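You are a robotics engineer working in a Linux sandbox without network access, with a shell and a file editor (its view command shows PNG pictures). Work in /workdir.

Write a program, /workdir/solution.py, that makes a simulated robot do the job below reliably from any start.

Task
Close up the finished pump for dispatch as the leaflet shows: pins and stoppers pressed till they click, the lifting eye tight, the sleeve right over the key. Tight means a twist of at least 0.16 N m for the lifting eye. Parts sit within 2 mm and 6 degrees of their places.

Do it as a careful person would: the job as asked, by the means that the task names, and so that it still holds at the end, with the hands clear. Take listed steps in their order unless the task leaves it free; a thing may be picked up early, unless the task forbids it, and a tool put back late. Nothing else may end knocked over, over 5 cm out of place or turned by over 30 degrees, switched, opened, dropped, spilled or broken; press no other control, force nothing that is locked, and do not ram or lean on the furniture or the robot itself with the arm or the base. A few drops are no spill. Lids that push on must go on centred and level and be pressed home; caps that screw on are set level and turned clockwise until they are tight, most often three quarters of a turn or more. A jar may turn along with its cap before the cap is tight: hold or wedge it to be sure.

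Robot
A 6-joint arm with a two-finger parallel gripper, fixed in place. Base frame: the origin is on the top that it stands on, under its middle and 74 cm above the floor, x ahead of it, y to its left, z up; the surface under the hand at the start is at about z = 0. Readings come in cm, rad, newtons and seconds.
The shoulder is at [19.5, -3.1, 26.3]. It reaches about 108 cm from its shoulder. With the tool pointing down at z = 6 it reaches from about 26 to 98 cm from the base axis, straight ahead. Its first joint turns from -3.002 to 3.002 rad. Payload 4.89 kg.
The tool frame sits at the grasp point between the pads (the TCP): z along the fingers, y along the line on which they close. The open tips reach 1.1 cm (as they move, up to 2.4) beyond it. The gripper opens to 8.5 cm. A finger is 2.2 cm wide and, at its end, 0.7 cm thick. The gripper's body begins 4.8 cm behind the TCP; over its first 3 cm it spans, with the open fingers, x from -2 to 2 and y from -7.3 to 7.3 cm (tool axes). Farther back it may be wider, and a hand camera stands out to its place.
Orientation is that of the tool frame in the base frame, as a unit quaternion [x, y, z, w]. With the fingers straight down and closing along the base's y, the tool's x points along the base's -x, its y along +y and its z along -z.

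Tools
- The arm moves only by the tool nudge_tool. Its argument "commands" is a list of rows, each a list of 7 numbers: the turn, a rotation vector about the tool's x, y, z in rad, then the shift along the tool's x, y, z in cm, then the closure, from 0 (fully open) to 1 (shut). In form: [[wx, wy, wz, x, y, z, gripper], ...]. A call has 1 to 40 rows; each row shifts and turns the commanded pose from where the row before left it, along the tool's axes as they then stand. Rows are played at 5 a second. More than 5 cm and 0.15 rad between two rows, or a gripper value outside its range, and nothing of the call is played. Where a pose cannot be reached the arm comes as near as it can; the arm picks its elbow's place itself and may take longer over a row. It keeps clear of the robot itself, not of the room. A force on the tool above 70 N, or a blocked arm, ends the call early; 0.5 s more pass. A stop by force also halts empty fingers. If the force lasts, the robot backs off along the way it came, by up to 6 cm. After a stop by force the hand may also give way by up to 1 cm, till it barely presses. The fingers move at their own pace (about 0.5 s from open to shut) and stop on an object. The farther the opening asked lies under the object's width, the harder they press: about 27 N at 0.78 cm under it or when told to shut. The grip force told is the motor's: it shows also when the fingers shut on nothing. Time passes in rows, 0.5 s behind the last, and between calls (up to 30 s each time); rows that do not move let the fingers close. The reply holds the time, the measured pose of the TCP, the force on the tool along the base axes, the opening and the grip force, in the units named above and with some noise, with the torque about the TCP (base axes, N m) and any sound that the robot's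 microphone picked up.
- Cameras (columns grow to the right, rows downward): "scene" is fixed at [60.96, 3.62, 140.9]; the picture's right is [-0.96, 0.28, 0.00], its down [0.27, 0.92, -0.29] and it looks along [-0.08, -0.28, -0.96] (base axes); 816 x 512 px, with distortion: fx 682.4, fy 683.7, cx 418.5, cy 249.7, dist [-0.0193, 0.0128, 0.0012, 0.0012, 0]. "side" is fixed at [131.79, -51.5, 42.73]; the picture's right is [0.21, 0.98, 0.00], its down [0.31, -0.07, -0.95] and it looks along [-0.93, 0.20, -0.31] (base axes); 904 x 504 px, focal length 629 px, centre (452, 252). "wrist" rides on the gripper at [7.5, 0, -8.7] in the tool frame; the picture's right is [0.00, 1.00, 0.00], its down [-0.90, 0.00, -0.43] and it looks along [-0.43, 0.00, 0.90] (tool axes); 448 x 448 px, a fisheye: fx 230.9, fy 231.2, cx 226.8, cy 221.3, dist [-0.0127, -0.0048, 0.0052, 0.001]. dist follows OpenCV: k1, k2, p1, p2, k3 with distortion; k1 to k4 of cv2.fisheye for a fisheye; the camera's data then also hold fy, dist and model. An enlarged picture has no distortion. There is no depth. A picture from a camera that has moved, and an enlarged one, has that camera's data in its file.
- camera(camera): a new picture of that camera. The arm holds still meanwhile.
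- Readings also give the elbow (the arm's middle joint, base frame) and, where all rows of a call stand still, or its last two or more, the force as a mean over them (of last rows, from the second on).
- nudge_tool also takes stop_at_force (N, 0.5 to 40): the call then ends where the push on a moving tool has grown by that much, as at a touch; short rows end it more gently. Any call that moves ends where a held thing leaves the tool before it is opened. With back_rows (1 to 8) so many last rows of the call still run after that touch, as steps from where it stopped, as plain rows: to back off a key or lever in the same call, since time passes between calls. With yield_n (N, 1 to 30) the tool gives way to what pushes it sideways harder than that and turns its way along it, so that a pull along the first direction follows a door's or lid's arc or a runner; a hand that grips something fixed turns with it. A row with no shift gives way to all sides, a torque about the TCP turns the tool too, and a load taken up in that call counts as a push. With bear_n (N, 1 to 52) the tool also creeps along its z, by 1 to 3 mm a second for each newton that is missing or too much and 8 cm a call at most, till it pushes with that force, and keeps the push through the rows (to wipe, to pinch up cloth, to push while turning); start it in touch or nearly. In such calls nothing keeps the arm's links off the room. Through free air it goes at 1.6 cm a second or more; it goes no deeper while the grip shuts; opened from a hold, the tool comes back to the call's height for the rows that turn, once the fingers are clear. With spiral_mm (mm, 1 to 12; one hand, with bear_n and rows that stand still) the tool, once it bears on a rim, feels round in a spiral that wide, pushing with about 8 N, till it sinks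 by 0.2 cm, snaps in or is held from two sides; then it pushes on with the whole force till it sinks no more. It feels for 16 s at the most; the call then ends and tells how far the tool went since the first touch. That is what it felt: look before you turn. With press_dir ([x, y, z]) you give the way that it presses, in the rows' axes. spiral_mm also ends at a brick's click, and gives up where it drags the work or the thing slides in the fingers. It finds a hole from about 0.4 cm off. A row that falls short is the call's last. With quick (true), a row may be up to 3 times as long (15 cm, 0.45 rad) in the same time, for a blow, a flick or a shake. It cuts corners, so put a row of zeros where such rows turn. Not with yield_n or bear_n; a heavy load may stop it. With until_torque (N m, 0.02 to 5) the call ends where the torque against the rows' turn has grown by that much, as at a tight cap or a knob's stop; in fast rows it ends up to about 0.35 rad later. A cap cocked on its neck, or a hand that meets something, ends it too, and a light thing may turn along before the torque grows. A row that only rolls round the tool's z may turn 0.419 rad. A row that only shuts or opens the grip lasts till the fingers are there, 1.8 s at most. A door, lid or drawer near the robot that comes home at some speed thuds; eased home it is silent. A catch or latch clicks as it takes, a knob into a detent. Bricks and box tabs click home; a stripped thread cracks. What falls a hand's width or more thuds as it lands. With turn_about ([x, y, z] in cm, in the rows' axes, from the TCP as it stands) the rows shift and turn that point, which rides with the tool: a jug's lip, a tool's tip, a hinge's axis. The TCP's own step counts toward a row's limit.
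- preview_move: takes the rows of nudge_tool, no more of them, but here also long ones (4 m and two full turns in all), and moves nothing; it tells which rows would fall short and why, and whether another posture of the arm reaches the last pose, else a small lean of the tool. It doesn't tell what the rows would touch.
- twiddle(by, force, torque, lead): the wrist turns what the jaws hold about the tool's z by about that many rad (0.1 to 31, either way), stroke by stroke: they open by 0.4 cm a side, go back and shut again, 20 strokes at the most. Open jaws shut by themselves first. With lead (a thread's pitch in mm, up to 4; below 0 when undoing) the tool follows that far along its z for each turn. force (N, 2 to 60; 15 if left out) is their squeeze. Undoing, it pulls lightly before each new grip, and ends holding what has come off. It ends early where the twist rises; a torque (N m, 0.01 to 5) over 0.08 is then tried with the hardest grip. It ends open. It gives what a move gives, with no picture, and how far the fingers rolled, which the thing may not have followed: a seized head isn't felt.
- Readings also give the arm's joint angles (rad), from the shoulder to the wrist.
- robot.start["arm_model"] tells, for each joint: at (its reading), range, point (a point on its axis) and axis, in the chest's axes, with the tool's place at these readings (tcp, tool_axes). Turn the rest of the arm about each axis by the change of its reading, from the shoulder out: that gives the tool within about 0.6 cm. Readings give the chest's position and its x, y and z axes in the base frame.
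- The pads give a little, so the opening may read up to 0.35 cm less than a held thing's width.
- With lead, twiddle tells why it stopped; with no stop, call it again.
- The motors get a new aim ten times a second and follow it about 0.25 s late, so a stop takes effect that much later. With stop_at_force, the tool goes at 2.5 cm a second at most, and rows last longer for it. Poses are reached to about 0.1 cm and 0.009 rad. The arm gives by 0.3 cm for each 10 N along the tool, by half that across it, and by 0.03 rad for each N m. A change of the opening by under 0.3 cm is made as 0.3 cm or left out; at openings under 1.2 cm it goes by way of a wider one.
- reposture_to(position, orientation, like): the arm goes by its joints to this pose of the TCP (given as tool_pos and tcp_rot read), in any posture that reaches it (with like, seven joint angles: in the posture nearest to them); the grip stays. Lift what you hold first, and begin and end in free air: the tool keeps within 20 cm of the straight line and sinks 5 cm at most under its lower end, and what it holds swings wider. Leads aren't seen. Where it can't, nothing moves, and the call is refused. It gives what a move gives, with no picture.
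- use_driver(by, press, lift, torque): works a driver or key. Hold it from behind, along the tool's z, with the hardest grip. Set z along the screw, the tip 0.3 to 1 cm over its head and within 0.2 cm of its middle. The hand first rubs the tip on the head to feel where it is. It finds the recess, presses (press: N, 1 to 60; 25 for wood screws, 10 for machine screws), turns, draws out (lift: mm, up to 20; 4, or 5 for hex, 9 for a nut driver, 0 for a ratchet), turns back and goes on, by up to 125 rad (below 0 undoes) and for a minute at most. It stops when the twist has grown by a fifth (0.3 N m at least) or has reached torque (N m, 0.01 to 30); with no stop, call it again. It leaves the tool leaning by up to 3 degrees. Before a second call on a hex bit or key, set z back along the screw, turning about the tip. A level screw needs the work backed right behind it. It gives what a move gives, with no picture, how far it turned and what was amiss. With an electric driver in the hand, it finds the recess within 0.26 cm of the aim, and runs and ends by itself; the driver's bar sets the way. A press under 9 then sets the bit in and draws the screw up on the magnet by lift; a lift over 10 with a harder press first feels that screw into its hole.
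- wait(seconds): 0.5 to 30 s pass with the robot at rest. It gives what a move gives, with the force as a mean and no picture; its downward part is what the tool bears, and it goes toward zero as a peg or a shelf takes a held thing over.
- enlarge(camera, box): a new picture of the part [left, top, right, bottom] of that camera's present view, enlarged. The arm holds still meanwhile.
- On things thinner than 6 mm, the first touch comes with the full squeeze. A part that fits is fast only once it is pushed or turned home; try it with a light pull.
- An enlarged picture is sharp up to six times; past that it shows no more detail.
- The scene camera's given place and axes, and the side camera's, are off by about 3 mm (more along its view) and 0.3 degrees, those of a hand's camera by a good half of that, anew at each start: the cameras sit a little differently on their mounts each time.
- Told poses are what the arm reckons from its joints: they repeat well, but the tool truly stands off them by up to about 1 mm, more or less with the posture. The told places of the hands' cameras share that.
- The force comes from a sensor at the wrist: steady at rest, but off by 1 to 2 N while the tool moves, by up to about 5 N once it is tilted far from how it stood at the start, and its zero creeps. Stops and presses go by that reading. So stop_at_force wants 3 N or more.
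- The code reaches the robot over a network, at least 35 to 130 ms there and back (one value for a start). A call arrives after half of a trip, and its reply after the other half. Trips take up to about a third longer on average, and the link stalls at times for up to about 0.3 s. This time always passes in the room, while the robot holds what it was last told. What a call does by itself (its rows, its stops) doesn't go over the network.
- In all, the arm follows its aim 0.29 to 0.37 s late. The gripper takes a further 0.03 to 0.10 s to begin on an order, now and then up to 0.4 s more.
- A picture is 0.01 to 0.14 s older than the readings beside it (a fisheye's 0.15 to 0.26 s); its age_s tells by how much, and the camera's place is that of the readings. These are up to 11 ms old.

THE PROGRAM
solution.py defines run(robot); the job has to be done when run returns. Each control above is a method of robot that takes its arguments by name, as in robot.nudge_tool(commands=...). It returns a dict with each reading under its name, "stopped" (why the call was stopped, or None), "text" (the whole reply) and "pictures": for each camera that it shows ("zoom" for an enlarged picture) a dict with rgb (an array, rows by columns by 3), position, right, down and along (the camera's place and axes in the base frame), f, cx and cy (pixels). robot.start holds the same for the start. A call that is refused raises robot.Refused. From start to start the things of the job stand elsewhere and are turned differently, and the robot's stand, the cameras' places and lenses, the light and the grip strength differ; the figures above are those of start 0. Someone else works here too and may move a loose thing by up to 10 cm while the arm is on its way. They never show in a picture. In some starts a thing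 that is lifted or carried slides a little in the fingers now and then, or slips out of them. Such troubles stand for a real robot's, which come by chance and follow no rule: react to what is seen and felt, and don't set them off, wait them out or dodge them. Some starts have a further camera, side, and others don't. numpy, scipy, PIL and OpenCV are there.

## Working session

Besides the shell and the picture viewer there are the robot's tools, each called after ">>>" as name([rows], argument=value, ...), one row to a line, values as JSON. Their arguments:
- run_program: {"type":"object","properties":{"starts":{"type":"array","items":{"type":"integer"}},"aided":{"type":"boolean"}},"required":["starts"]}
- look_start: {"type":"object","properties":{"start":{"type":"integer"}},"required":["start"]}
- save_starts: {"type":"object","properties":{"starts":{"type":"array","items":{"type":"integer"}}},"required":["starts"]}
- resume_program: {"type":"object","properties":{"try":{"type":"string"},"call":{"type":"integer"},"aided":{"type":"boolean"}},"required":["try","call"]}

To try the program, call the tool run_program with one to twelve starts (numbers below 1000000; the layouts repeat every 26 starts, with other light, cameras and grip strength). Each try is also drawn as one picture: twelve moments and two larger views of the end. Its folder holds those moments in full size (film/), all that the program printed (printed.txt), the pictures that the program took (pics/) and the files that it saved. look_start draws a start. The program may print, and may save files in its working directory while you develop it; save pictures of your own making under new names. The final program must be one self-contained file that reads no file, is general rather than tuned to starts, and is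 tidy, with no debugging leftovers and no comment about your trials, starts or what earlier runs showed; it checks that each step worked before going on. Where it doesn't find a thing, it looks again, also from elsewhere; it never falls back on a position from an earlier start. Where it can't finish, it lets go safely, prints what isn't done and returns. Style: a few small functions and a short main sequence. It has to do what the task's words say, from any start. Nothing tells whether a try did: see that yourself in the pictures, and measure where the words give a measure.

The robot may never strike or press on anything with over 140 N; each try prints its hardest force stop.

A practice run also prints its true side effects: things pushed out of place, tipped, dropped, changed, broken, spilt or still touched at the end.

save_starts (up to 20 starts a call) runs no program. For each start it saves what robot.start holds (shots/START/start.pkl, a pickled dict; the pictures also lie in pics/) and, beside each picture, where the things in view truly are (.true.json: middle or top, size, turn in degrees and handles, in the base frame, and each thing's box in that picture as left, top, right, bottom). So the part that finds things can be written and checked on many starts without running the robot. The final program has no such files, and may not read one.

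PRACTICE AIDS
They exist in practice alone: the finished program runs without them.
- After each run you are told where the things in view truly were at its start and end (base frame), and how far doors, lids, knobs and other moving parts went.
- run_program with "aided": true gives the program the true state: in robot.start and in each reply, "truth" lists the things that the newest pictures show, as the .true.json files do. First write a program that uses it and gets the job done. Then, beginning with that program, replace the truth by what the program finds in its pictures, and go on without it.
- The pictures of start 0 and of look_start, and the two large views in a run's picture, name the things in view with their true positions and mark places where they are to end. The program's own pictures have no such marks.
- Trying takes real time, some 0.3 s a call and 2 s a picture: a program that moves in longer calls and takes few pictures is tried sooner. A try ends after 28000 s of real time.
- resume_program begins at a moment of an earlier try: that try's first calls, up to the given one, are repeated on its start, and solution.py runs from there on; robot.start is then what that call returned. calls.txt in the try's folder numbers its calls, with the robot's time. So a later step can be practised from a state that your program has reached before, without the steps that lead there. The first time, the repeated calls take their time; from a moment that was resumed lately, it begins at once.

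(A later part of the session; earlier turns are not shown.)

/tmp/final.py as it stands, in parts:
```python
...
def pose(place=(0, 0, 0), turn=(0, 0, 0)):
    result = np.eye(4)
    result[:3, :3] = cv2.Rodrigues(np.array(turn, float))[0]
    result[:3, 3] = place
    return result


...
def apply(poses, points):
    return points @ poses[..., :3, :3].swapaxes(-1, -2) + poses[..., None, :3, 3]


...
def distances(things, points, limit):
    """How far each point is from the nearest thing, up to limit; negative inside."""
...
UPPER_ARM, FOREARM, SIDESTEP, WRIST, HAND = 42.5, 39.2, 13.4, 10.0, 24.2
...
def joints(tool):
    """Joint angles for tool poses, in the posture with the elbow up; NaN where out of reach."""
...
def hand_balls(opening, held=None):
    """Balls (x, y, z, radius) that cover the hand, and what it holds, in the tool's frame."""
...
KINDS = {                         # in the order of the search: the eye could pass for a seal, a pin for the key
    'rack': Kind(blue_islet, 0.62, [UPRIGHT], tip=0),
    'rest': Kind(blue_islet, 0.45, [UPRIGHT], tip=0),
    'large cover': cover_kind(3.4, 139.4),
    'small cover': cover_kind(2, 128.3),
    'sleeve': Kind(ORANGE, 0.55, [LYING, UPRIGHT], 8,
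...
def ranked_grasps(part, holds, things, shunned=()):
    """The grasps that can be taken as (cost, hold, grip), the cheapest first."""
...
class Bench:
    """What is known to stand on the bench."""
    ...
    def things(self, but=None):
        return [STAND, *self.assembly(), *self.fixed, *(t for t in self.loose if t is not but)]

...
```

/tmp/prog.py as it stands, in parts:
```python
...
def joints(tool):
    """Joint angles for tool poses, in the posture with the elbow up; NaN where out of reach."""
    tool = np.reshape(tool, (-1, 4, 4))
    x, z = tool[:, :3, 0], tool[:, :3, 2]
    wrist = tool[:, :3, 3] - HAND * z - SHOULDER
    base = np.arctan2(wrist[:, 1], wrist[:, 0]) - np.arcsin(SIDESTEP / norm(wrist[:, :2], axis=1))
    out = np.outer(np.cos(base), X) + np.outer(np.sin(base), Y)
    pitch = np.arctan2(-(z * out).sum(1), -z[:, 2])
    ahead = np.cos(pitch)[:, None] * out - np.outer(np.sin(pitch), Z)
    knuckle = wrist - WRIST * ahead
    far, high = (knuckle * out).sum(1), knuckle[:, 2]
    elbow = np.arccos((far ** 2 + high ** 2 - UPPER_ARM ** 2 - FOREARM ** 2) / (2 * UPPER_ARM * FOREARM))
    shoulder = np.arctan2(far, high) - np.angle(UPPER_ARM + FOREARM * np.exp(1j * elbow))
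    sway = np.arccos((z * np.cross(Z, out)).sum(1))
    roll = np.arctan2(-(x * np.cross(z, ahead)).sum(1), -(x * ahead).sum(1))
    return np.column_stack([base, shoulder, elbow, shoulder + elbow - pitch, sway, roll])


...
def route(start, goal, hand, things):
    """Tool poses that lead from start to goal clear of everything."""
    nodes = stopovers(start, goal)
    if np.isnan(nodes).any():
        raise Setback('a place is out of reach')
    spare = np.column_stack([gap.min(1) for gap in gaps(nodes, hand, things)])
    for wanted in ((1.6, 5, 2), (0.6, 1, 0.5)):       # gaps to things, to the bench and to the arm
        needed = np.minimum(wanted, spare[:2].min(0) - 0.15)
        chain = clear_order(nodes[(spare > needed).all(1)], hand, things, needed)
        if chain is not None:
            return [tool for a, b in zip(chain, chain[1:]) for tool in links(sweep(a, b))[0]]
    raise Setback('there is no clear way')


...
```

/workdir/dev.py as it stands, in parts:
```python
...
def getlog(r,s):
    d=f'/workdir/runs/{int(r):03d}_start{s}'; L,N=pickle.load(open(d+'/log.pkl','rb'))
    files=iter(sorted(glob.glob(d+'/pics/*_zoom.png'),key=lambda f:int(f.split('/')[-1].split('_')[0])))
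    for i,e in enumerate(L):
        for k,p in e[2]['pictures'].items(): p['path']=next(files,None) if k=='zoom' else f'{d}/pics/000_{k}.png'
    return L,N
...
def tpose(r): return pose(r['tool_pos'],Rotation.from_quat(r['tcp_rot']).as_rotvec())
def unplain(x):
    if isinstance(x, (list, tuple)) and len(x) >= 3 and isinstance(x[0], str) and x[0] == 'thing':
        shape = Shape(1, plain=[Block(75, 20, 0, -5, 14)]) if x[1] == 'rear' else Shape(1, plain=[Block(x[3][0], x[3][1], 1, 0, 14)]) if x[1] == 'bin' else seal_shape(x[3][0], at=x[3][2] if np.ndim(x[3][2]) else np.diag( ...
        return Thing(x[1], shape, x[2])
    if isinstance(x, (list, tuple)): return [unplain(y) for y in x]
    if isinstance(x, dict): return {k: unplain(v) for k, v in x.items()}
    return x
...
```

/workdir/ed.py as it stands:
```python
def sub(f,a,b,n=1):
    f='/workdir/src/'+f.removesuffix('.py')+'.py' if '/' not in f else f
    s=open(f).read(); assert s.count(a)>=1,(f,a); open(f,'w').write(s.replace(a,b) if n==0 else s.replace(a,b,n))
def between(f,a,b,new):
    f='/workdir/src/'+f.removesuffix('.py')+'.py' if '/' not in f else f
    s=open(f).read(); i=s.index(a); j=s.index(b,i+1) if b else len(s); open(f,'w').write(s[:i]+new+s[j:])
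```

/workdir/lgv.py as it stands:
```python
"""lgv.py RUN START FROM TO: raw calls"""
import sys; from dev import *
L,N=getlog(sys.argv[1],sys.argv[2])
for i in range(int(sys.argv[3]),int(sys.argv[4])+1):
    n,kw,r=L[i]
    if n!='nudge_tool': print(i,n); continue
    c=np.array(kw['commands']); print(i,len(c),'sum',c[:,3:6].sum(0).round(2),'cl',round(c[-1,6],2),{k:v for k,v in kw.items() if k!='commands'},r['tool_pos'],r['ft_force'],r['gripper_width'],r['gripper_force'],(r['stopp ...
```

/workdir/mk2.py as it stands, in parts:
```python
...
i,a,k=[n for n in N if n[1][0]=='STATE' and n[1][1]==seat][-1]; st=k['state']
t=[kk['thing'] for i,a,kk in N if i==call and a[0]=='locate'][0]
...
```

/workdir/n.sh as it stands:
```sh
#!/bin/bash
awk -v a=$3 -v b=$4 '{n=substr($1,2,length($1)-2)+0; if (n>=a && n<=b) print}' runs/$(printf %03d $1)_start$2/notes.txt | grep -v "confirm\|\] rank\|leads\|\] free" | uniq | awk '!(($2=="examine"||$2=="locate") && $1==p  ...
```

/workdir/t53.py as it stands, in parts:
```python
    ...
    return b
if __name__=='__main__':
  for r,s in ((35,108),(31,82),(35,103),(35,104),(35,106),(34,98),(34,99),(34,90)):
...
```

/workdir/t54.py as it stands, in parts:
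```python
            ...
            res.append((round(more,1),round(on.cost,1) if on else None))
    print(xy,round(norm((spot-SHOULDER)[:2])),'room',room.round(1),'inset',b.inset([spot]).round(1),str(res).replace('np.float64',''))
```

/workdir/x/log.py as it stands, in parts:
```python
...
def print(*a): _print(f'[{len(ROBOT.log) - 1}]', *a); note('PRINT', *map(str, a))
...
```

>>> run_program(starts=[114,115,116,117,118,119,120,121,122,123,124,125])

```text
start 114: the program ran to its end; ended at 2116 s after 726 calls; force stops 0; side effects: none; picture: runs/037_start114/film.png
truly, at the start (base frame, cm): large port seal middle [46.8, -12.9, 1.7], turned 6.0 degrees; large port cover middle [21.1, -2.2, 1.5], turned -97.0 degrees; small port seal middle [53.1, -12.3, 1.7], turned 6.0 degrees; small port cover middle [31.6, -12.4, 1.5], turned 22.0 degrees; shaft key middle [58.1, -11.8, 1.9], turned 6.0 degrees; shaft sleeve middle [32.5, 4.7, 2.5], turned -54.0 degrees; push pin middle [67.4, -14.5, 0.7], turned -135.0 degrees; push pin middle [72.7, -8.3, 0.7], turned 176.0 degrees; push pin middle [72.9, -17.5, 0.7], turned 160.0 degrees; push pin middle [81.7, 1.3, 0.7], turned -146.0 degrees; push pin middle [66.9, -8.7, 0.7], turned 170.0 degrees; push pin middle [85.4, -7.5, 1.9], turned 0.0 degrees; dust stopper middle [78.9, 7.5, 1.1], turned 5.0 degrees; dust stopper middle [83.1, 10.2, 1.1], turned -34.0 degrees; lifting eye middle [89.2, -16.0, 0.9], turned -177.0 degrees
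truly, at the end (base frame, cm): large port seal middle [62.2, 0.5, 12.9], turned 44.0 degrees; large port cover middle [62.2, 0.5, 13.9], turned -180.0 degrees; small port seal middle [50.3, 0.5, 12.9], turned 41.0 degrees; small port cover middle [50.2, 0.5, 13.9], turned -1.0 degrees; shaft key middle [41.8, 0.5, 7.8], turned 0.0 degrees; shaft sleeve middle [41.9, 0.5, 6.1], turned 0.0 degrees; push pin middle [50.2, -2.4, 13.5], turned -153.0 degrees; push pin middle [64.0, 4.0, 13.5], turned -44.0 degrees; push pin middle [60.4, 4.0, 13.5], turned 1.0 degrees; push pin middle [64.0, -3.0, 13.5], turned -58.0 degrees; push pin middle [50.2, 3.4, 13.5], turned 30.0 degrees; push pin middle [60.4, -3.0, 13.5], turned 45.0 degrees; dust stopper middle [68.6, 2.6, 13.4], turned -11.0 degrees; dust stopper middle [68.6, -1.6, 13.4], turned -50.0 degrees; lifting eye middle [55.8, 0.5, 14.7], turned -179.0 degrees
[270] pin: the pin does not come along
[726] The pump is closed up.
calls 727 cpu 876

start 115: the program ran to its end; ended at 3118 s after 1103 calls; force stops 0; side effects: none; picture: runs/037_start115/film.png
truly, at the start (base frame, cm): large port seal middle [47.6, -46.0, 1.7], turned 127.0 degrees; large port cover middle [63.3, -75.7, 1.5], turned 158.0 degrees; small port seal middle [43.7, -40.9, 1.7], turned 127.0 degrees; small port cover middle [61.0, -57.5, 1.5], turned 90.0 degrees; shaft key middle [40.7, -36.9, 1.9], turned 127.0 degrees; shaft sleeve middle [50.7, -63.7, 2.5], turned 59.0 degrees; push pin middle [36.2, -33.3, 0.7], turned -62.0 degrees; push pin middle [34.3, -26.6, 0.7], turned 83.0 degrees; push pin middle [17.8, -11.5, 0.7], turned 148.0 degrees; push pin middle [24.5, -28.1, 1.9], turned 135.0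 degrees; push pin middle [9.2, -34.2, 0.7], turned 134.0 degrees; push pin middle [16.1, -28.7, 0.7], turned 56.0 degrees; dust stopper middle [17.5, -35.0, 1.1], turned -22.0 degrees; dust stopper middle [7.8, -39.7, 1.1], turned 88.0 degrees; lifting eye middle [24.3, -14.3, 0.9], turned -6.0 degrees; finished pump middle [35.0, -49.9, 6.6], turned 135.0 degrees
truly, at the end (base frame, cm): large port seal middle [30.0, -44.8, 12.9], turned 139.0 degrees; large port cover middle [29.9, -44.8, 13.9], turned 135.0 degrees; small port seal middle [38.3, -53.3, 12.9], turned -19.0 degrees; small port cover middle [38.4, -53.3, 13.9], turned -45.0 degrees; shaft key middle [40.6, -37.0, 1.9], turned 127.0 degrees; shaft sleeve middle [50.7, -63.7, 2.5], turned 59.0 degrees; push pin middle [40.4, -51.2, 13.5], turned 92.0 degrees; push pin middle [28.7, -48.5, 13.5], turned -60.0 degrees; push pin middle [26.2, -46.0, 13.5], turned -135.0 degrees; push pin middle [33.7, -43.6, 13.5], turned 105.0 degrees; push pin middle [29.5, -49.7, 0.7], turned -66.0 degrees; push pin middle [31.1, -41.0, 13.5], turned 61.0 degrees; dust stopper middle [17.5, -35.0, 1.1], turned -22.0 degrees; dust stopper middle [7.8, -39.7, 1.1], turned 88.0 degrees; lifting eye middle [24.3, -14.3, 0.9], turned -6.0 degrees; low stacking crate middle [-28.3, -43.8, 5.5], turned 136.0 degrees
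[86] large cover: the fingers missed the large cover
[188] pin: the arm was stopped: stopped in row 7: the held thing left the tool; the commanded pose is now the measured one
[222] pin: the fingers missed the pin
[320] pin: the arm was stopped: stopped in row 18: the held thing left the tool; the commanded pose is now the measured one
[554] pin: the pin is not where it was
[847] pin: there is none in sight
[1103] too many surveys
calls 1104 cpu 1246

start 116: the program ran to its end; ended at 1233 s after 482 calls; force stops 0; side effects: none; picture: runs/037_start116/film.png
truly, at the start (base frame, cm): large port seal middle [66.6, 1.7, 1.7], turned -174.0 degrees; large port cover middle [95.0, -1.4, 1.5], turned -136.0 degrees; small port seal middle [60.2, 1.1, 1.7], turned -174.0 degrees; small port cover middle [83.1, -7.1, 1.5], turned 25.0 degrees; shaft key middle [55.2, 0.6, 1.9], turned -174.0 degrees; shaft sleeve middle [84.0, -20.1, 2.5], turned 47.0 degrees; push pin middle [48.4, 1.1, 0.7], turned 119.0 degrees; push pin middle [43.9, 1.1, 0.7], turned -45.0 degrees; push pin middle [37.2, 6.9, 0.7], turned 135.0 degrees; push pin middle [39.1, -10.6, 0.7], turned -57.0 degrees; push pin middle [33.4, -2.5, 1.9], turned -180.0 degrees; push pin middle [31.2, -16.1, 0.7], turned 54.0 degrees; dust stopper middle [38.6, -19.5, 1.1], turned 47.0 degrees; dust stopper middle [33.9, -8.1, 1.1], turned -129.0 degrees; lifting eye middle [25.8, -0.5, 3.6], turned -90.0 degrees
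truly, at the end (base frame, cm): large port seal middle [52.9, -10.5, 12.9], turned 177.0 degrees; large port cover middle [52.8, -10.5, 13.9], turned -180.0 degrees; small port seal middle [64.9, -10.5, 12.9], turned 27.0 degrees; small port cover middle [64.8, -10.5, 13.9], turned 0.0 degrees; shaft key middle [73.2, -10.5, 7.8], turned 180.0 degrees; shaft sleeve middle [73.1, -10.5, 6.1], turned -180.0 degrees; push pin middle [54.6, -14.0, 13.5], turned -60.0 degrees; push pin middle [64.8, -7.6, 13.5], turned 135.0 degrees; push pin middle [51.0, -7.0, 13.5], turned -121.0 degrees; push pin middle [64.8, -13.4, 13.5], turned -75.0 degrees; push pin middle [54.6, -7.0, 13.5], turned 150.0 degrees; push pin middle [51.0, -14.0, 13.5], turned -120.0 degrees; dust stopper middle [46.4, -8.4, 13.4], turned 92.0 degrees; dust stopper middle [46.4, -12.6, 13.4], turned -129.0 degrees; lifting eye middle [59.2, -10.5, 14.7], turned -110.0 degrees
[348] eye: the arm was stopped: stopped in row 2: the held thing left the tool; the commanded pose is now the measured one
[482] The pump is closed up.
calls 483 cpu 160

start 117: the program ran to its end; ended at 1582 s after 618 calls; force stops 0; side effects: none; picture: runs/037_start117/film.png
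truly, at the start (base frame, cm): large port seal middle [35.2, -38.8, 1.7], turned -56.0 degrees; large port cover middle [29.7, -19.8, 1.5], turned 80.0 degrees; small port seal middle [38.8, -44.1, 1.7], turned -56.0 degrees; small port cover middle [22.3, -27.4, 1.5], turned -171.0 degrees; shaft key middle [41.6, -48.2, 1.9], turned -56.0 degrees; shaft sleeve middle [48.0, -17.1, 2.5], turned 109.0 degrees; push pin middle [56.0, -68.1, 0.7], turned -69.0 degrees; push pin middle [58.4, -62.9, 1.9], turned -42.0 degrees; push pin middle [81.4, -70.3, 0.7], turned -36.0 degrees; push pin middle [58.2, -57.4, 1.9], turned -42.0 degrees; push pin middle [66.0, -56.1, 0.7], turned -153.0 degrees; push pin middle [73.8, -57.9, 0.7], turned -167.0 degrees; dust stopper middle [76.2, -41.2, 1.1], turned 147.0 degrees; dust stopper middle [67.5, -46.6, 1.1], turned -56.0 degrees; lifting eye middle [75.7, -66.1, 0.9], turned -24.0 degrees; finished pump middle [49.9, -35.0, 6.6], turned -45.0 degrees
truly, at the end (base frame, cm): large port seal middle [54.9, -40.1, 12.9], turned 165.0 degrees; large port cover middle [55.0, -40.0, 13.9], turned -45.0 degrees; small port seal middle [46.4, -31.6, 12.9], turned -2.0 degrees; small port cover middle [46.5, -31.6, 13.9], turned -45.0 degrees; shaft key middle [40.5, -25.7, 7.8], turned -44.0 degrees; shaft sleeve middle [40.6, -25.7, 6.1], turned -45.0 degrees; push pin middle [58.7, -38.9, 13.5], turned 105.0 degrees; push pin middle [56.2, -36.3, 13.5], turned -120.0 degrees; push pin middle [48.5, -29.5, 13.5], turned -28.0 degrees; push pin middle [51.2, -41.3, 13.5], turned 15.0 degrees; push pin middle [44.4, -33.6, 13.5], turned -74.0 degrees; push pin middle [53.8, -43.8, 13.5], turned -120.0 degrees; dust stopper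 middle [58.0, -46.1, 13.4], turned 57.0 degrees; dust stopper middle [61.0, -43.1, 13.4], turned -27.0 degrees; lifting eye middle [50.4, -35.5, 14.7], turned 149.0 degrees; low stacking crate middle [43.8, 28.3, 5.5], turned -44.0 degrees
[188] small cover: the small cover does not go in
[618] The pump is closed up.
calls 619 cpu 362

start 118: the program ran to its end; ended at 1422 s after 556 calls; force stops 0; side effects: none; picture: runs/037_start118/film.png
truly, at the start (base frame, cm): large port seal middle [55.5, -24.5, 1.7], turned 13.0 degrees; large port cover middle [26.8, -18.0, 1.5], turned -89.0 degrees; small port seal middle [61.7, -23.1, 1.7], turned 13.0 degrees; small port cover middle [38.7, -15.2, 1.5], turned -174.0 degrees; shaft key middle [66.6, -22.0, 1.9], turned 13.0 degrees; shaft sleeve middle [27.9, -2.5, 2.5], turned 96.0 degrees; push pin middle [82.8, -21.5, 1.9], turned 0.0 degrees; push pin middle [88.5, -26.3, 0.7], turned 100.0 degrees; push pin middle [105.1, -11.7, 0.7], turned -22.0 degrees; push pin middle [77.1, -21.2, 0.7], turned -28.0 degrees; push pin middle [84.5, -8.0, 0.7], turned 88.0 degrees; push pin middle [94.7, -6.5, 0.7], turned -120.0 degrees; dust stopper middle [66.9, 0.0, 1.1], turned -139.0 degrees; dust stopper middle [87.2, 6.0, 1.1], turned -36.0 degrees; lifting eye middle [99.0, -17.6, 0.9], turned 0.0 degrees; finished pump middle [60.0, -9.5, 6.6], turned 0.0 degrees
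truly, at the end (base frame, cm): large port seal middle [67.2, -9.4, 12.9], turned -4.0 degrees; large port cover middle [67.2, -9.5, 13.9], turned 0.0 degrees; small port seal middle [55.2, -9.5, 12.9], turned 27.0 degrees; small port cover middle [55.2, -9.5, 13.9], turned 179.0 degrees; shaft key middle [46.8, -9.5, 7.8], turned 0.0 degrees; shaft sleeve middle [46.9, -9.5, 6.1], turned -1.0 degrees; push pin middle [65.4, -13.0, 13.5], turned 60.0 degrees; push pin middle [55.2, -12.4, 13.5], turned -90.0 degrees; push pin middle [55.2, -6.6, 13.5], turned 16.0 degrees; push pin middle [65.4, -6.0, 13.5], turned 134.0 degrees; push pin middle [69.0, -6.0, 13.5], turned 29.0 degrees; push pin middle [69.0, -13.0, 13.5], turned -90.0 degrees; dust stopper middle [73.6, -7.4, 13.4], turned -92.0 degrees; dust stopper middle [73.6, -11.6, 13.4], turned -96.0 degrees; lifting eye middle [60.8, -9.5, 14.7], turned -146.0 degrees
[293] pin: the pin does not go in
[556] The pump is closed up.
calls 557 cpu 210

start 119: the program ran to its end; ended at 1419 s after 536 calls; force stops 0; side effects: none; picture: runs/037_start119/film.png
truly, at the start (base frame, cm): large port seal middle [61.1, -22.6, 1.7], turned -11.0 degrees; large port cover middle [29.5, -24.1, 1.5], turned -143.0 degrees; small port seal middle [67.4, -23.9, 1.7], turned -11.0 degrees; small port cover middle [35.5, 1.1, 1.5], turned 31.0 degrees; shaft key middle [72.3, -24.8, 1.9], turned -11.0 degrees; shaft sleeve middle [24.9, -7.3, 2.5], turned 165.0 degrees; push pin middle [84.1, -26.8, 0.7], turned -31.0 degrees; push pin middle [90.1, -24.3, 0.7], turned 79.0 degrees; push pin middle [93.4, -28.4, 0.7], turned -82.0 degrees; push pin middle [78.3, -15.5, 0.7], turned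 170.0 degrees; push pin middle [85.6, -11.8, 0.7], turned 155.0 degrees; push pin middle [98.8, -12.3, 0.7], turned 16.0 degrees; dust stopper middle [84.0, -4.5, 1.1], turned 45.0 degrees; dust stopper middle [88.7, -2.3, 1.1], turned -1.0 degrees; lifting eye middle [100.1, -27.8, 0.9], turned 66.0 degrees; finished pump middle [60.0, -9.5, 6.6], turned 0.0 degrees
truly, at the end (base frame, cm): large port seal middle [67.2, -9.5, 12.9], turned -149.0 degrees; large port cover middle [67.2, -9.5, 13.9], turned -180.0 degrees; small port seal middle [55.2, -9.5, 12.9], turned 27.0 degrees; small port cover middle [55.2, -9.5, 13.9], turned 0.0 degrees; shaft key middle [46.8, -9.5, 7.8], turned 0.0 degrees; shaft sleeve middle [46.9, -9.5, 6.1], turned 0.0 degrees; push pin middle [65.4, -6.0, 13.5], turned 136.0 degrees; push pin middle [55.2, -6.6, 13.5], turned 16.0 degrees; push pin middle [65.4, -13.0, 13.5], turned -90.0 degrees; push pin middle [55.2, -12.4, 13.5], turned -77.0 degrees; push pin middle [69.0, -13.0, 13.5], turned -91.0 degrees; push pin middle [69.0, -6.0, 13.5], turned -59.0 degrees; dust stopper middle [73.6, -11.6, 13.4], turned 90.0 degrees; dust stopper middle [73.6, -7.4, 13.4], turned -2.0 degrees; lifting eye middle [60.8, -9.5, 14.7], turned -179.0 degrees
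[536] The pump is closed up.
calls 537 cpu 283

start 120: the program ran to its end; ended at 1264 s after 512 calls; force stops 0; side effects: none; picture: runs/037_start120/film.png
truly, at the start (base frame, cm): large port seal middle [49.7, -8.3, 1.7], turned -5.0 degrees; large port cover middle [20.9, -2.9, 1.5], turned -47.0 degrees; small port seal middle [56.1, -8.8, 1.7], turned -5.0 degrees; small port cover middle [34.3, 1.1, 1.5], turned -86.0 degrees; shaft key middle [61.1, -9.2, 1.9], turned -5.0 degrees; shaft sleeve middle [32.1, 15.4, 2.5], turned 77.0 degrees; push pin middle [77.3, -13.2, 0.7], turned -23.0 degrees; push pin middle [84.1, -11.0, 0.7], turned -161.0 degrees; push pin middle [99.3, -9.1, 0.7], turned 60.0 degrees; push pin middle [75.7, -7.2, 0.7], turned 46.0 degrees; push pin middle [86.2, 2.3, 0.7], turned 13.0 degrees; push pin middle [90.4, -2.5, 1.9], turned 0.0 degrees; dust stopper middle [87.4, 15.5, 1.1], turned -159.0 degrees; dust stopper middle [90.8, 9.1, 1.1], turned -72.0 degrees; lifting eye middle [99.3, -12.8, 0.9], turned 152.0 degrees; seal rest middle [54.9, -8.7, 0.7], turned -5.0 degrees
truly, at the end (base frame, cm): large port seal middle [67.2, 5.4, 12.9], turned -149.0 degrees; large port cover middle [67.2, 5.5, 13.9], turned 0.0 degrees; small port seal middle [55.3, 5.5, 12.9], turned 41.0 degrees; small port cover middle [55.2, 5.5, 13.9], turned -180.0 degrees; shaft key middle [46.8, 5.5, 7.8], turned 0.0 degrees; shaft sleeve middle [46.9, 5.5, 6.1], turned 0.0 degrees; push pin middle [65.4, 9.0, 13.5], turned 149.0 degrees; push pin middle [69.0, 2.0, 13.5], turned -80.0 degrees; push pin middle [55.2, 8.4, 13.5], turned 45.0 degrees; push pin middle [69.0, 9.0, 13.5], turned 134.0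 degrees; push pin middle [55.2, 2.6, 13.5], turned -75.0 degrees; push pin middle [65.4, 2.0, 13.5], turned 45.0 degrees; dust stopper middle [73.6, 3.4, 13.4], turned -146.0 degrees; dust stopper middle [73.6, 7.6, 13.4], turned -24.0 degrees; lifting eye middle [60.8, 5.5, 14.7], turned -98.0 degrees; low stacking crate middle [11.0, 46.0, 5.5], turned 1.0 degrees
[308] stopper: the fingers missed the stopper
[385] eye: the arm was stopped: stopped in row 2: the held thing left the tool; the commanded pose is now the measured one
[512] The pump is closed up.
calls 513 cpu 227

start 121: the program ran to its end; ended at 692 s after 314 calls; force stops 0; side effects: none; picture: runs/037_start121/film.png
truly, at the start (base frame, cm): large port seal middle [37.4, -45.5, 1.7], turned -57.0 degrees; large port cover middle [21.8, -12.4, 1.5], turned -61.0 degrees; small port seal middle [40.9, -50.9, 1.7], turned -57.0 degrees; small port cover middle [22.7, -30.7, 1.5], turned -94.0 degrees; shaft key middle [43.6, -55.1, 1.9], turned -57.0 degrees; shaft sleeve middle [30.7, -6.1, 2.5], turned 55.0 degrees; push pin middle [54.2, -67.5, 1.9], turned -53.0 degrees; push pin middle [56.5, -70.6, 1.9], turned -53.0 degrees; push pin middle [58.7, -73.6, 1.9], turned -53.0 degrees; push pin middle [46.4, -61.1, 0.7], turned -130.0 degrees; push pin middle [65.9, -70.0, 0.7], turned 35.0 degrees; push pin middle [70.6, -76.7, 0.7], turned -152.0 degrees; dust stopper middle [71.8, -50.2, 1.1], turned 148.0 degrees; dust stopper middle [67.4, -55.4, 1.1], turned 146.0 degrees; lifting eye middle [68.9, -72.9, 0.9], turned 84.0 degrees; finished pump middle [46.3, -38.5, 6.6], turned -45.0 degrees
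truly, at the end (base frame, cm): large port seal middle [51.5, -43.6, 12.9], turned -178.0 degrees; large port cover middle [51.4, -43.6, 13.9], turned -45.0 degrees; small port seal middle [42.9, -35.2, 12.9], turned -3.0 degrees; small port cover middle [42.9, -35.1, 13.9], turned 135.0 degrees; shaft key middle [43.6, -55.1, 1.9], turned -57.0 degrees; shaft sleeve middle [30.7, -6.1, 2.5], turned 55.0 degrees; push pin middle [47.7, -44.8, 13.5], turned 15.0 degrees; push pin middle [52.6, -39.9, 13.5], turned -105.0 degrees; push pin middle [50.2, -47.4, 13.5], turned -60.0 degrees; push pin middle [55.2, -42.4, 13.5], turned -106.0 degrees; push pin middle [65.9, -70.0, 0.7], turned 35.0 degrees; push pin middle [40.9, -37.2, 13.5], turned -88.0 degrees; dust stopper middle [71.8, -50.2, 1.1], turned 148.0 degrees; dust stopper middle [67.4, -55.4, 1.1], turned 146.0 degrees; lifting eye middle [69.0, -73.0, 0.9], turned 83.0 degrees; pin stand middle [59.2, -70.9, 1.1], turned -54.0 degrees
[107] small cover: the fingers missed the small cover
[284] pin: the fingers missed the pin
[286] pin: a place is out of reach
[288] pin: a place is out of reach
[290] pin: a place is out of reach
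[292] pin: a place is out of reach
[294] pin: a place is out of reach
[296] pin: a place is out of reach
[298] pin: a place is out of reach
[300] pin: a place is out of reach
[302] pin: a place is out of reach
[304] pin: a place is out of reach
[306] pin: a place is out of reach
[308] pin: a place is out of reach
[310] pin: a place is out of reach
[312] pin: a place is out of reach
[314] pin: a place is out of reach
[314] a place is out of reach
[314] Not fitted: pin, stopper, stopper, eye, key, sleeve
calls 315 cpu 197

start 122: the program ran to its end; ended at 1234 s after 514 calls; force stops 0; side effects: none; picture: runs/037_start122/film.png
truly, at the start (base frame, cm): large port seal middle [50.9, -23.2, 1.7], turned 10.0 degrees; large port cover middle [19.2, -9.9, 1.5], turned -173.0 degrees; small port seal middle [57.2, -22.0, 1.7], turned 10.0 degrees; small port cover middle [37.2, -13.4, 1.5], turned 165.0 degrees; shaft key middle [62.1, -21.1, 1.9], turned 10.0 degrees; shaft sleeve middle [38.9, -1.3, 2.5], turned -64.0 degrees; push pin middle [74.9, -25.0, 0.7], turned -134.0 degrees; push pin middle [87.7, -27.0, 0.7], turned -129.0 degrees; push pin middle [94.1, -27.4, 0.7], turned 173.0 degrees; push pin middle [84.7, -9.3, 0.7], turned 2.0 degrees; push pin middle [87.4, -4.6, 0.7], turned 83.0 degrees; push pin middle [99.8, -11.6, 0.7], turned -92.0 degrees; dust stopper middle [81.4, -3.4, 1.1], turned 97.0 degrees; dust stopper middle [93.0, -4.4, 1.1], turned -66.0 degrees; lifting eye middle [99.4, -24.4, 0.9], turned -122.0 degrees; finished pump middle [60.0, -9.5, 6.6], turned 0.0 degrees
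truly, at the end (base frame, cm): large port seal middle [67.2, -9.5, 12.9], turned -4.0 degrees; large port cover middle [67.2, -9.5, 13.9], turned -180.0 degrees; small port seal middle [55.3, -9.5, 12.9], turned 26.0 degrees; small port cover middle [55.2, -9.5, 13.9], turned 180.0 degrees; shaft key middle [46.8, -9.5, 7.8], turned 0.0 degrees; shaft sleeve middle [46.9, -9.5, 6.1], turned 0.0 degrees; push pin middle [55.2, -12.4, 13.5], turned -91.0 degrees; push pin middle [65.4, -13.0, 13.5], turned -105.0 degrees; push pin middle [69.0, -6.0, 13.5], turned -61.0 degrees; push pin middle [65.4, -6.0, 13.5], turned 136.0 degrees; push pin middle [55.2, -6.6, 13.5], turned 11.0 degrees; push pin middle [69.0, -13.0, 13.5], turned -89.0 degrees; dust stopper middle [73.6, -11.6, 13.4], turned 125.0 degrees; dust stopper middle [73.6, -7.4, 13.4], turned -67.0 degrees; lifting eye middle [60.8, -9.5, 14.7], turned -173.0 degrees
[86] large cover: the fingers missed the large cover
[514] The pump is closed up.
calls 515 cpu 260

start 123: the program ran to its end; ended at 1450 s after 576 calls; force stops 0; side effects: none; picture: runs/037_start123/film.png
truly, at the start (base frame, cm): large port seal middle [57.2, -24.5, 1.7], turned 2.0 degrees; large port cover middle [26.8, -14.6, 1.5], turned 10.0 degrees; small port seal middle [63.6, -24.2, 1.7], turned 2.0 degrees; small port cover middle [37.7, -19.5, 1.5], turned -137.0 degrees; shaft key middle [68.6, -24.0, 1.9], turned 2.0 degrees; shaft sleeve middle [47.5, 4.0, 2.5], turned -137.0 degrees; push pin middle [74.3, -21.8, 0.7], turned 136.0 degrees; push pin middle [81.3, -29.7, 0.7], turned -167.0 degrees; push pin middle [103.2, -11.2, 0.7], turned 17.0 degrees; push pin middle [82.8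, -17.5, 1.9], turned 0.0 degrees; push pin middle [86.6, -17.5, 1.9], turned 0.0 degrees; push pin middle [75.0, -26.8, 0.7], turned -99.0 degrees; dust stopper middle [83.9, -4.3, 1.1], turned 35.0 degrees; dust stopper middle [88.2, 5.5, 1.1], turned -127.0 degrees; lifting eye middle [98.2, -15.7, 0.9], turned 163.0 degrees; finished pump middle [60.0, -9.5, 6.6], turned 0.0 degrees
truly, at the end (base frame, cm): large port seal middle [67.2, -9.6, 12.9], turned -114.0 degrees; large port cover middle [67.2, -9.5, 13.9], turned 0.0 degrees; small port seal middle [55.2, -9.5, 12.9], turned 26.0 degrees; small port cover middle [55.2, -9.5, 13.9], turned 180.0 degrees; shaft key middle [46.8, -9.5, 7.8], turned 0.0 degrees; shaft sleeve middle [46.9, -9.5, 6.1], turned 0.0 degrees; push pin middle [55.2, -12.4, 13.5], turned -90.0 degrees; push pin middle [69.0, -6.0, 13.5], turned 27.0 degrees; push pin middle [55.2, -6.6, 13.5], turned 107.0 degrees; push pin middle [65.4, -13.0, 13.5], turned 45.0 degrees; push pin middle [65.4, -6.0, 13.5], turned -75.0 degrees; push pin middle [69.0, -13.0, 13.5], turned -90.0 degrees; dust stopper middle [73.6, -11.6, 13.4], turned 81.0 degrees; dust stopper middle [73.6, -7.4, 13.4], turned 159.0 degrees; lifting eye middle [60.8, -9.5, 14.7], turned -177.0 degrees
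[248] pin: the arm was stopped: stopped in row 6: the held thing left the tool; the commanded pose is now the measured one
[275] pin: the fingers missed the pin
[397] eye: the arm was stopped: stopped in row 1: the held thing left the tool; the commanded pose is now the measured one
[576] The pump is closed up.
calls 577 cpu 277

start 124: the program ran to its end; ended at 1350 s after 517 calls; force stops 0; side effects: none; picture: runs/037_start124/film.png
truly, at the start (base frame, cm): large port seal middle [66.6, 0.4, 1.7], turned 178.0 degrees; large port cover middle [90.7, -0.6, 1.5], turned 91.0 degrees; small port seal middle [60.2, 0.7, 1.7], turned 178.0 degrees; small port cover middle [79.9, -2.7, 1.5], turned -175.0 degrees; shaft key middle [55.2, 0.8, 1.9], turned 178.0 degrees; shaft sleeve middle [91.0, -14.8, 2.5], turned 170.0 degrees; push pin middle [40.5, 6.1, 0.7], turned 165.0 degrees; push pin middle [48.8, 5.6, 0.7], turned 26.0 degrees; push pin middle [32.8, 6.9, 0.7], turned 154.0 degrees; push pin middle [39.0, -10.5, 0.7], turned 127.0 degrees; push pin middle [43.1, -1.9, 0.7], turned 106.0 degrees; push pin middle [33.0, -16.2, 0.7], turned -38.0 degrees; dust stopper middle [42.9, -24.6, 1.1], turned -142.0 degrees; dust stopper middle [36.3, -23.4, 1.1], turned -172.0 degrees; lifting eye middle [25.6, -6.9, 0.9], turned 76.0 degrees; finished pump middle [60.0, -10.5, 6.6], turned 180.0 degrees
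truly, at the end (base frame, cm): large port seal middle [52.8, -10.5, 12.9], turned 92.0 degrees; large port cover middle [52.8, -10.5, 13.9], turned 0.0 degrees; small port seal middle [64.8, -10.6, 12.9], turned 26.0 degrees; small port cover middle [64.8, -10.5, 13.9], turned 179.0 degrees; shaft key middle [73.2, -10.5, 7.8], turned -179.0 degrees; shaft sleeve middle [73.1, -10.5, 6.1], turned -179.0 degrees; push pin middle [54.6, -14.0, 13.5], turned -61.0 degrees; push pin middle [51.0, -14.0, 13.5], turned -152.0 degrees; push pin middle [54.6, -7.0, 13.5], turned -45.0 degrees; push pin middle [64.8, -13.4, 13.5], turned -106.0 degrees; push pin middle [64.8, -7.6, 13.5], turned 146.0 degrees; push pin middle [51.0, -7.0, 13.5], turned 2.0 degrees; dust stopper middle [46.4, -8.4, 13.4], turned -156.0 degrees; dust stopper middle [46.4, -12.6, 13.4], turned -158.0 degrees; lifting eye middle [59.2, -10.5, 14.7], turned -173.0 degrees
[517] The pump is closed up.
calls 518 cpu 240

start 125: the program ran to its end; ended at 1299 s after 538 calls; force stops 0; side effects: none; picture: runs/037_start125/film.png
truly, at the start (base frame, cm): large port seal middle [56.4, -39.6, 1.7], turned 139.0 degrees; large port cover middle [69.2, -71.9, 1.5], turned -55.0 degrees; small port seal middle [51.6, -35.3, 1.7], turned 139.0 degrees; small port cover middle [64.2, -44.9, 1.5], turned 153.0 degrees; shaft key middle [47.9, -32.0, 1.9], turned 139.0 degrees; shaft sleeve middle [57.9, -61.1, 2.5], turned -19.0 degrees; push pin middle [33.7, -21.4, 0.7], turned 109.0 degrees; push pin middle [26.3, -19.5, 0.7], turned 16.0 degrees; push pin middle [28.2, -8.9, 1.9], turned 138.0 degrees; push pin middle [40.4, -28.3, 0.7], turned -2.0 degrees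; push pin middle [42.1, -22.6, 0.7], turned -151.0 degrees; push pin middle [25.6, -11.9, 1.9], turned 138.0 degrees; dust stopper middle [20.0, -30.8, 1.1], turned 163.0 degrees; dust stopper middle [21.7, -16.5, 1.1], turned 129.0 degrees; lifting eye middle [24.0, -7.9, 3.6], turned -132.0 degrees; leaflet middle [20.2, -63.4, 13.3], turned 137.0 degrees
truly, at the end (base frame, cm): large port seal middle [36.9, -37.7, 12.9], turned 132.0 degrees; large port cover middle [36.9, -37.7, 13.9], turned -45.0 degrees; small port seal middle [45.5, -46.2, 12.9], turned -5.0 degrees; small port cover middle [45.5, -46.2, 13.9], turned 135.0 degrees; shaft key middle [51.4, -52.2, 7.8], turned 135.0 degrees; shaft sleeve middle [51.3, -52.0, 6.1], turned 135.0 degrees; push pin middle [33.2, -38.9, 13.5], turned -135.0 degrees; push pin middle [47.5, -44.1, 13.5], turned -15.0 degrees; push pin middle [40.7, -36.5, 13.5], turned 105.0 degrees; push pin middle [43.4, -48.2, 13.5], turned -141.0 degrees; push pin middle [38.2, -33.9, 13.5], turned -47.0 degrees; push pin middle [35.8, -41.4, 13.5], turned 106.0 degrees; dust stopper middle [33.9, -31.7, 13.4], turned 165.0 degrees; dust stopper middle [31.0, -34.7, 13.4], turned 99.0 degrees; lifting eye middle [41.5, -42.2, 14.7], turned -139.0 degrees
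[166] pin: the pin is not where it was
[212] pin: the pin does not sit right
[502] sleeve: the arm was stopped: stopped in row 8: the held thing left the tool; the commanded pose is now the measured one
[538] The pump is closed up.
calls 539 cpu 187
```

```bash
cd /workdir && export OPENBLAS_NUM_THREADS=1; ./n.sh 37 121 270 290 190; python lgv.py 37 121 276 288 | cut -c1-200; python - <<'E'
from dev import *
L,N=getlog(37,121)
for i in range(277,287):
    if L[i][0]=='nudge_tool': print(i,joints(tpose(L[i][2]))[0],L[i][2].get('joint angles'), [l for l in L[i][2]['text'].split('\n') if 'reach' in l or 'short' in l])
E
```

```text
[272] press -0.01 [0.9 0.4 1.6] True True 0.0
[277] examine pin 0.9 0.86 [0.9  0.89 0.89 0.9  0.42 0.36 0.22 0.36] [ 0.01 -0.07  0.03] [-0.    0.    0.01]
[277] STATE 9 pin 176
[277] PLAN pin 12.85 False [ 65.85 -69.89   0.7 ] width 2.85 tilts [0. 0.]
[280] hover pin 0.79 [ 0.1  -0.03  0.  ]  0.79 1.0
[282] gripped 3.81 0.6 2.85 [-0.05 -0.01 -1.26] False
[284] PRINT pin: the fingers missed the pin
[286] examine pin 0.0 0.0 [0. 0. 0. 0. 0. 0. 0. 0.] [-0.06 -0.17 -0.  ] [0. 0. 0.]
[286] PRINT pin: a place is out of reach
[288] examine pin 0.0 0.0 [0. 0. 0. 0. 0. 0. 0. 0.] [-0.06 -0.17 -0.  ] [0. 0. 0.]
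[288] PRINT pin: a place is out of reach
[290] examine pin 0.0 0.0 [0. 0. 0. 0. 0. 0. 0. 0.] [-0.06 -0.17 -0.  ] [0. 0. 0.]
[290] PRINT pin: a place is out of reach
276 23 sum [-0.02  0.05  0.09] cl 1.0 {} [40.89, -37.21, 21.03] [0.2, -0.2, 0.1] 0.0 24.4 
277 enlarge
278 1 sum [0. 0. 0.] cl 0.56 {} [40.89, -37.21, 21.04] [0.4, -0.3, -0.1] 3.81 0.1 
279 27 sum [-16.75 -19.94  11.48] cl 0.56 {} [65.84, -69.89, 9.58] [0.1, -0.6, -0.4] 3.81 0.0 
280 enlarge
281 3 sum [0.04 0.11 5.26] cl 0.56 {} [65.95, -69.91, 4.34] [1.1, 0.0, 0.0] 3.81 0.0 
282 10 sum [-0.01  0.01  1.77] cl 0.56 {'stop_at_force': 5} [65.91, -69.96, 3.83] [0.0, -0.1, 0.0] 3.81 0.6 stopped in row 5: the force on the tool changed by as much as was aske
283 1 sum [0. 0. 0.] cl 0.56 {} [65.9, -69.96, 3.83] [0.0, -0.3, -0.1] 3.81 0.1 
284 3 sum [ 0.  0. -7.] cl 0.56 {} [65.96, -69.96, 10.81] [-0.2, -0.8, -0.8] 3.81 0.1 
285 enlarge
286 enlarge
287 enlarge
288 enlarge
278 [-1.085  0.175  2.02   2.195  1.567 -2.131] [-1.086, 0.175, 0.0, 2.019, 2.194, 1.567, -2.131] []
279 [-1.008  1.408  0.146  1.55   1.572  1.183] [-1.009, 1.41, 0.0, 0.141, 1.546, 1.573, 1.183] []
281 [-1.008  1.442  0.209  1.648  1.572  1.183] [-1.007, 1.443, 0.0, 0.206, 1.646, 1.573, 1.183] []
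282 [-1.008  1.448  0.21   1.654  1.572  1.182] [-1.009, 1.447, 0.0, 0.215, 1.656, 1.573, 1.182] []
283 [-1.008  1.448  0.211  1.655  1.572  1.182] [-1.009, 1.447, 0.0, 0.213, 1.656, 1.573, 1.182] []
284 [-1.008    nan    nan    nan  1.572  1.182] [-1.009, 1.443, 0.0, 0.042, 1.482, 1.573, 1.183] []
```

```bash
cd /workdir && export OPENBLAS_NUM_THREADS=1 && ./n.sh 37 115 310 600 150 | grep -v "locate pin -\|locate pin 0.[0-2]" | head -50; grep leads runs/037_start115/notes.txt | sed 's/np.float64//g' | cut -c1-120 | sed -n 1,14p
```

```text
[311] examine pin 0.76 0.84 [0.76 0.76 0.51 0.39 0.37 0.34 0.3  0.18] [-0.01  0.01  0.  ] [-0.   -0.   -0.01]
[311] STATE 7 pin 251
[311] PLAN pin 8.41 False [  9.   -34.11   0.7 ] width 2.85 tilts [15.  5.]
[314] hover pin 0.74 [ 0.14 -0.08  0.  ]  0.74 1.0
[318] gripped 2.88 26.3 2.85 [-0.04  0.02  0.  ] True
[320] HEARD stopped in row 18: the held thing left the tool; the commanded pose is now the measured on
[320] PRINT pin: the arm was stopped: stopped in row 18: the held thing left the tool; the commanded pose is now the measured one
[324] examine pin 0.18 0.05 [0.06 0.18 0.08 0.15 0.04 0.17 0.01 0.03] [ 0.17 -0.16 -0.06] [-0.    0.02 -0.  ]
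[365] SCAN 29 lacks ['pin'] 295
[395] SCAN 30 lacks ['pin'] 324
[489] locate pin 0.49 [ 18.15 -11.8    1.7 ] [0.57 0.82 0.  ]
[509] locate pin 0.56 [ 18.13 -11.77   1.62] [ 0.56  0.83 -0.  ]
[509] SURVEY 173 lacks [] 519
[509] PLAN pin 11.98 False [ 17.61 -11.38   0.7 ] width 2.85 tilts [45. 15.]
[512] hover pin 0.58 [ 0.22 -0.22  0.  ]  0.58 0.52
[516] gripped 2.8 26.3 2.85 [-0.07 -0.03 -0.08] True
[528] locate pin 0.74 [  5.1  -48.26   0.75] [0.48 0.88 0.  ]
[528] PLAN pin 3.19 True [  5.1  -48.26   0.75] width 1.4 tilts [30. 60.]
[531] hover pin 0.53 [-0.01  0.02  0.  ]  0.53 1.0
[534] gripped 1.36 24.5 1.4 [ 0.04 -0.01  0.01] True
[537] hand pin 0.76 [-0.07 -0.04 -0.  ] [0. 0. 0.] slid 0.76 [ 0.25 -0.04 -0.42] [0.   0.04 0.  ] 24.6
[537] pump [-0.03 -0.08 -0.04]
[539] in [-0.   -0.04  0.68] 0.72 [-0.2  1.8  5.2] False False 24.2
[546] press -0.05 [-0.1 -0.3  2.2] True True 0.0
[551] examine pin 0.78 0.76 [0.78 0.78 0.74 0.53 0.27 0.41 0.22 0.31] [-0.   -0.    0.01] [-0.   -0.01 -0.  ]
[551] STATE 8 pin 538
[551] PLAN pin 7.77 False [ 18.13 -11.77   1.62] width 2.85 tilts [45. 15.]
[554] hover pin -0.04 [-0.18 -0.12  0.  ]  0.12 1.0
[554] PRINT pin: the pin is not where it was
[558] examine pin 0.17 0.25 [0.09 0.08 0.11 0.1  0.17 0.07 0.14 0.01] [-0.27 -0.01  1.08] [-0.04  0.02  0.  ]
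[111] leads large cover [ 62.47 -74.4    0.  ] 7 [((0.86), (61.0), (-69.0), (1.0))]
[206] leads pin [ 35.35 -33.22   1.31] 38 [((0.49), (36.0), (-33.0), (2.0))]
[240] leads pin [ 46.42 -34.99   0.  ] 18 [((0.57), (41.0), (-32.0), (1.0))]
[259] leads pin [  5.23 -48.4    0.7 ] 3 [((0.71), (5.0), (-48.0), (1.0))]
[336] leads pin [ 24.84 -55.04   0.  ] 0 []
[409] leads pin [ 24.34 -60.4    0.03] 10 []
[411] leads pin [ 34.93 -49.78   0.03] 81 [((0.28), (34.0), (-52.0), (14.0))]
[425] leads pin [ 13.72 -49.81   0.03] 1 []
[427] leads pin [ 24.32 -39.19   0.03] 32 [((0.33), (35.0), (-34.0), (2.0))]
[441] leads pin [ 34.96 -71.     0.03] 4 []
[443] leads pin [ 45.55 -60.38   0.03] 35 [((0.31), (43.0), (-57.0), (8.0))]
[459] leads pin [ 45.53 -39.17   0.03] 11 [((0.35), (36.0), (-34.0), (2.0))]
[469] leads pin [  3.1  -39.21   0.03] 1 []
[471] leads pin [ 34.91 -28.57   0.03] 15 [((0.39), (36.0), (-33.0), (2.0))]
```

```bash
cd /workdir && export OPENBLAS_NUM_THREADS=1 && cat mk2.py; python - <<'E'
from ed import *
sub('d_body',"""    \"\"\"Joint angles for tool poses, in the posture with the elbow up; NaN where out of reach.\"\"\"""","""    \"\"\"Joint angles for tool poses, with the elbow up; the arm is straight where they are too far.\"\"\"""")
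sub('d_body',"""    elbow = np.arccos((far ** 2 + high ** 2 - UPPER_ARM ** 2 - FOREARM ** 2) / (2 * UPPER_ARM * FOREARM))
""","""    elbow = np.arccos(np.minimum(1, (far ** 2 + high ** 2 - UPPER_ARM ** 2 - FOREARM ** 2) / (2 * UPPER_ARM * FOREARM)))
""")
sub('d_body',"    if np.isnan(nodes).any():","    if np.isnan(nodes).any() or nodes[1, 2] == 0:")
E
cat > t59.py <<'E'
from dev import *
def state(r,s,seat):
    L,N=getlog(r,s)
    return Bench(**[unplain(k['state']) for i,a,k in N if a[0]=='STATE' and a[1]==seat][0]['bench'])
def show(b,part):
    kind=KINDS[part.name]; things=b.things(but=part)
    cramped=[replace(hold,rise=0,nudge=nudge,risk=abs(nudge)) for hold in kind.holds for nudge in (-0.7,0,0.7)]
    for holds in (kind.holds,cramped):
        for c,h,g in ranked_grasps(part,holds,things)[:6]:
            T=part.pose@g; hb=hand_balls(h.wide); gap=(distances(things,apply(T,hb[:,:3]),5)-hb[:,3]).min()
            print('  ',round(c,1),h.width,h.height,'aside',h.aside,'nudge',h.nudge,'tilt',np.degrees(np.arccos(-T[2,2])).round(),'gap',gap.round(2))
        print()
if __name__=='__main__':
    b=state(37,121,9); show(b,[t for t in b.loose if t.name=='pin'][0])
    L,N=getlog(36,134); print([(a[1],i) for i,a,k in N if a[0]=='STATE'])
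    b=state(36,134,6); show(b,min([t for t in b.loose if t.name=='pin'],key=lambda t:norm(t.centre-(25,-7,0))))
E
python t59.py
```

```text
"""mk2.py RUN START SEAT CALL [LAST]: resumes at a 'locate' note of that call, with the part found there"""
import sys,pickle,base64,os
r,s,seat,call=map(int,sys.argv[1:5]); last=int(sys.argv[5]) if len(sys.argv)>5 else seat
L,N=pickle.load(open(f'/workdir/runs/{r:03d}_start{s}/log.pkl','rb'))
i,a,k=[n for n in N if n[1][0]=='STATE' and n[1][1]==seat][-1]; st=k['state']
t=[kk['thing'] for i,a,kk in N if i==call and a[0]=='locate'][0]
st['bench']['loose']=[x for x in st['bench']['loose'] if x[1]!=t[1]]+[t]
from dev import tpose
j=max(j for j in range(call+1) if L[j][0]=='nudge_tool')
st['arm'].update(pose=tpose(L[j][2]),aim=tpose(L[j][2]),closure=L[j][1]['commands'][-1][-1],opening=L[j][2]['gripper_width'],held=None)
open('x/res.py','w').write(f"\n\nimport pickle, base64\nRESUME = pickle.loads(base64.b64decode({base64.b64encode(pickle.dumps(dict(call=call,seat=seat,last=last,budget=int(os.environ.get('BUDGET',90)),state=st)))!r}))\n")
os.system('./build.sh x/res.py x/log.py'); print(f'resume {r:03d}_start{s} call {call}')
   6.8 2.85 -0.2 aside 0.0 nudge 0.0 tilt 0.0 gap -0.13
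   6.8 2.85 -0.2 aside 0.0 nudge 0.0 tilt 0.0 gap -0.13
   7.9 2.85 -0.2 aside 0.0 nudge 0.0 tilt 30.0 gap -0.16
   7.9 2.85 -0.2 aside 0.0 nudge 0.0 tilt 0.0 gap -0.15
   7.9 2.85 -0.2 aside 0.0 nudge 0.0 tilt 0.0 gap -0.15
   8.2 2.85 -0.2 aside -0.7 nudge 0.0 tilt 0.0 gap -0.06

   3.4 2.85 -0.2 aside 0.0 nudge -0.7 tilt 15.0 gap -0.0
   3.9 2.85 -0.2 aside -0.7 nudge -0.7 tilt 0.0 gap 0.06
   3.9 2.85 -0.2 aside 0.7 nudge 0.7 tilt 0.0 gap 0.06
   4.3 1.4 0.65 aside -0.7 nudge 0.7 tilt 0.0 gap 0.24
   5.1 1.4 0.65 aside 0.0 nudge 0.7 tilt 15.0 gap 0.12
   5.7 2.85 -0.2 aside 0.0 nudge -0.7 tilt 38.0 gap -0.08

[(0, 43), (1, 62), (2, 81), (3, 99), (4, 118), (5, 143), (6, 167), (7, 209), (8, 279), (9, 322), (10, 390), (11, 417), (12, 443), (13, 564), (14, 584)]
   1.1 2.85 -0.2 aside 0.0 nudge 0.0 tilt 38.0 gap 0.38
   1.5 2.85 -0.2 aside 0.0 nudge 0.0 tilt 45.0 gap 0.24
   1.6 2.85 -0.2 aside 0.0 nudge 0.0 tilt 30.0 gap 0.45
   6.1 2.85 -0.2 aside 0.0 nudge 0.0 tilt 30.0 gap -0.17
   8.8 2.85 -0.2 aside 0.0 nudge 0.0 tilt 38.0 gap -0.31
   10.5 2.85 -0.2 aside 0.0 nudge 0.0 tilt 30.0 gap -0.17

   1.1 2.85 -0.2 aside 0.0 nudge 0 tilt 38.0 gap 0.38
   1.5 2.85 -0.2 aside 0.0 nudge 0 tilt 30.0 gap 0.45
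   1.6 2.85 -0.2 aside 0.0 nudge 0 tilt 45.0 gap 0.24
   1.8 2.85 -0.2 aside 0.0 nudge 0.7 tilt 38.0 gap 0.19
   1.9 2.85 -0.2 aside 0.0 nudge -0.7 tilt 38.0 gap 0.24
   2.0 2.85 -0.2 aside 0.0 nudge 0.7 tilt 30.0 gap 0.26
```

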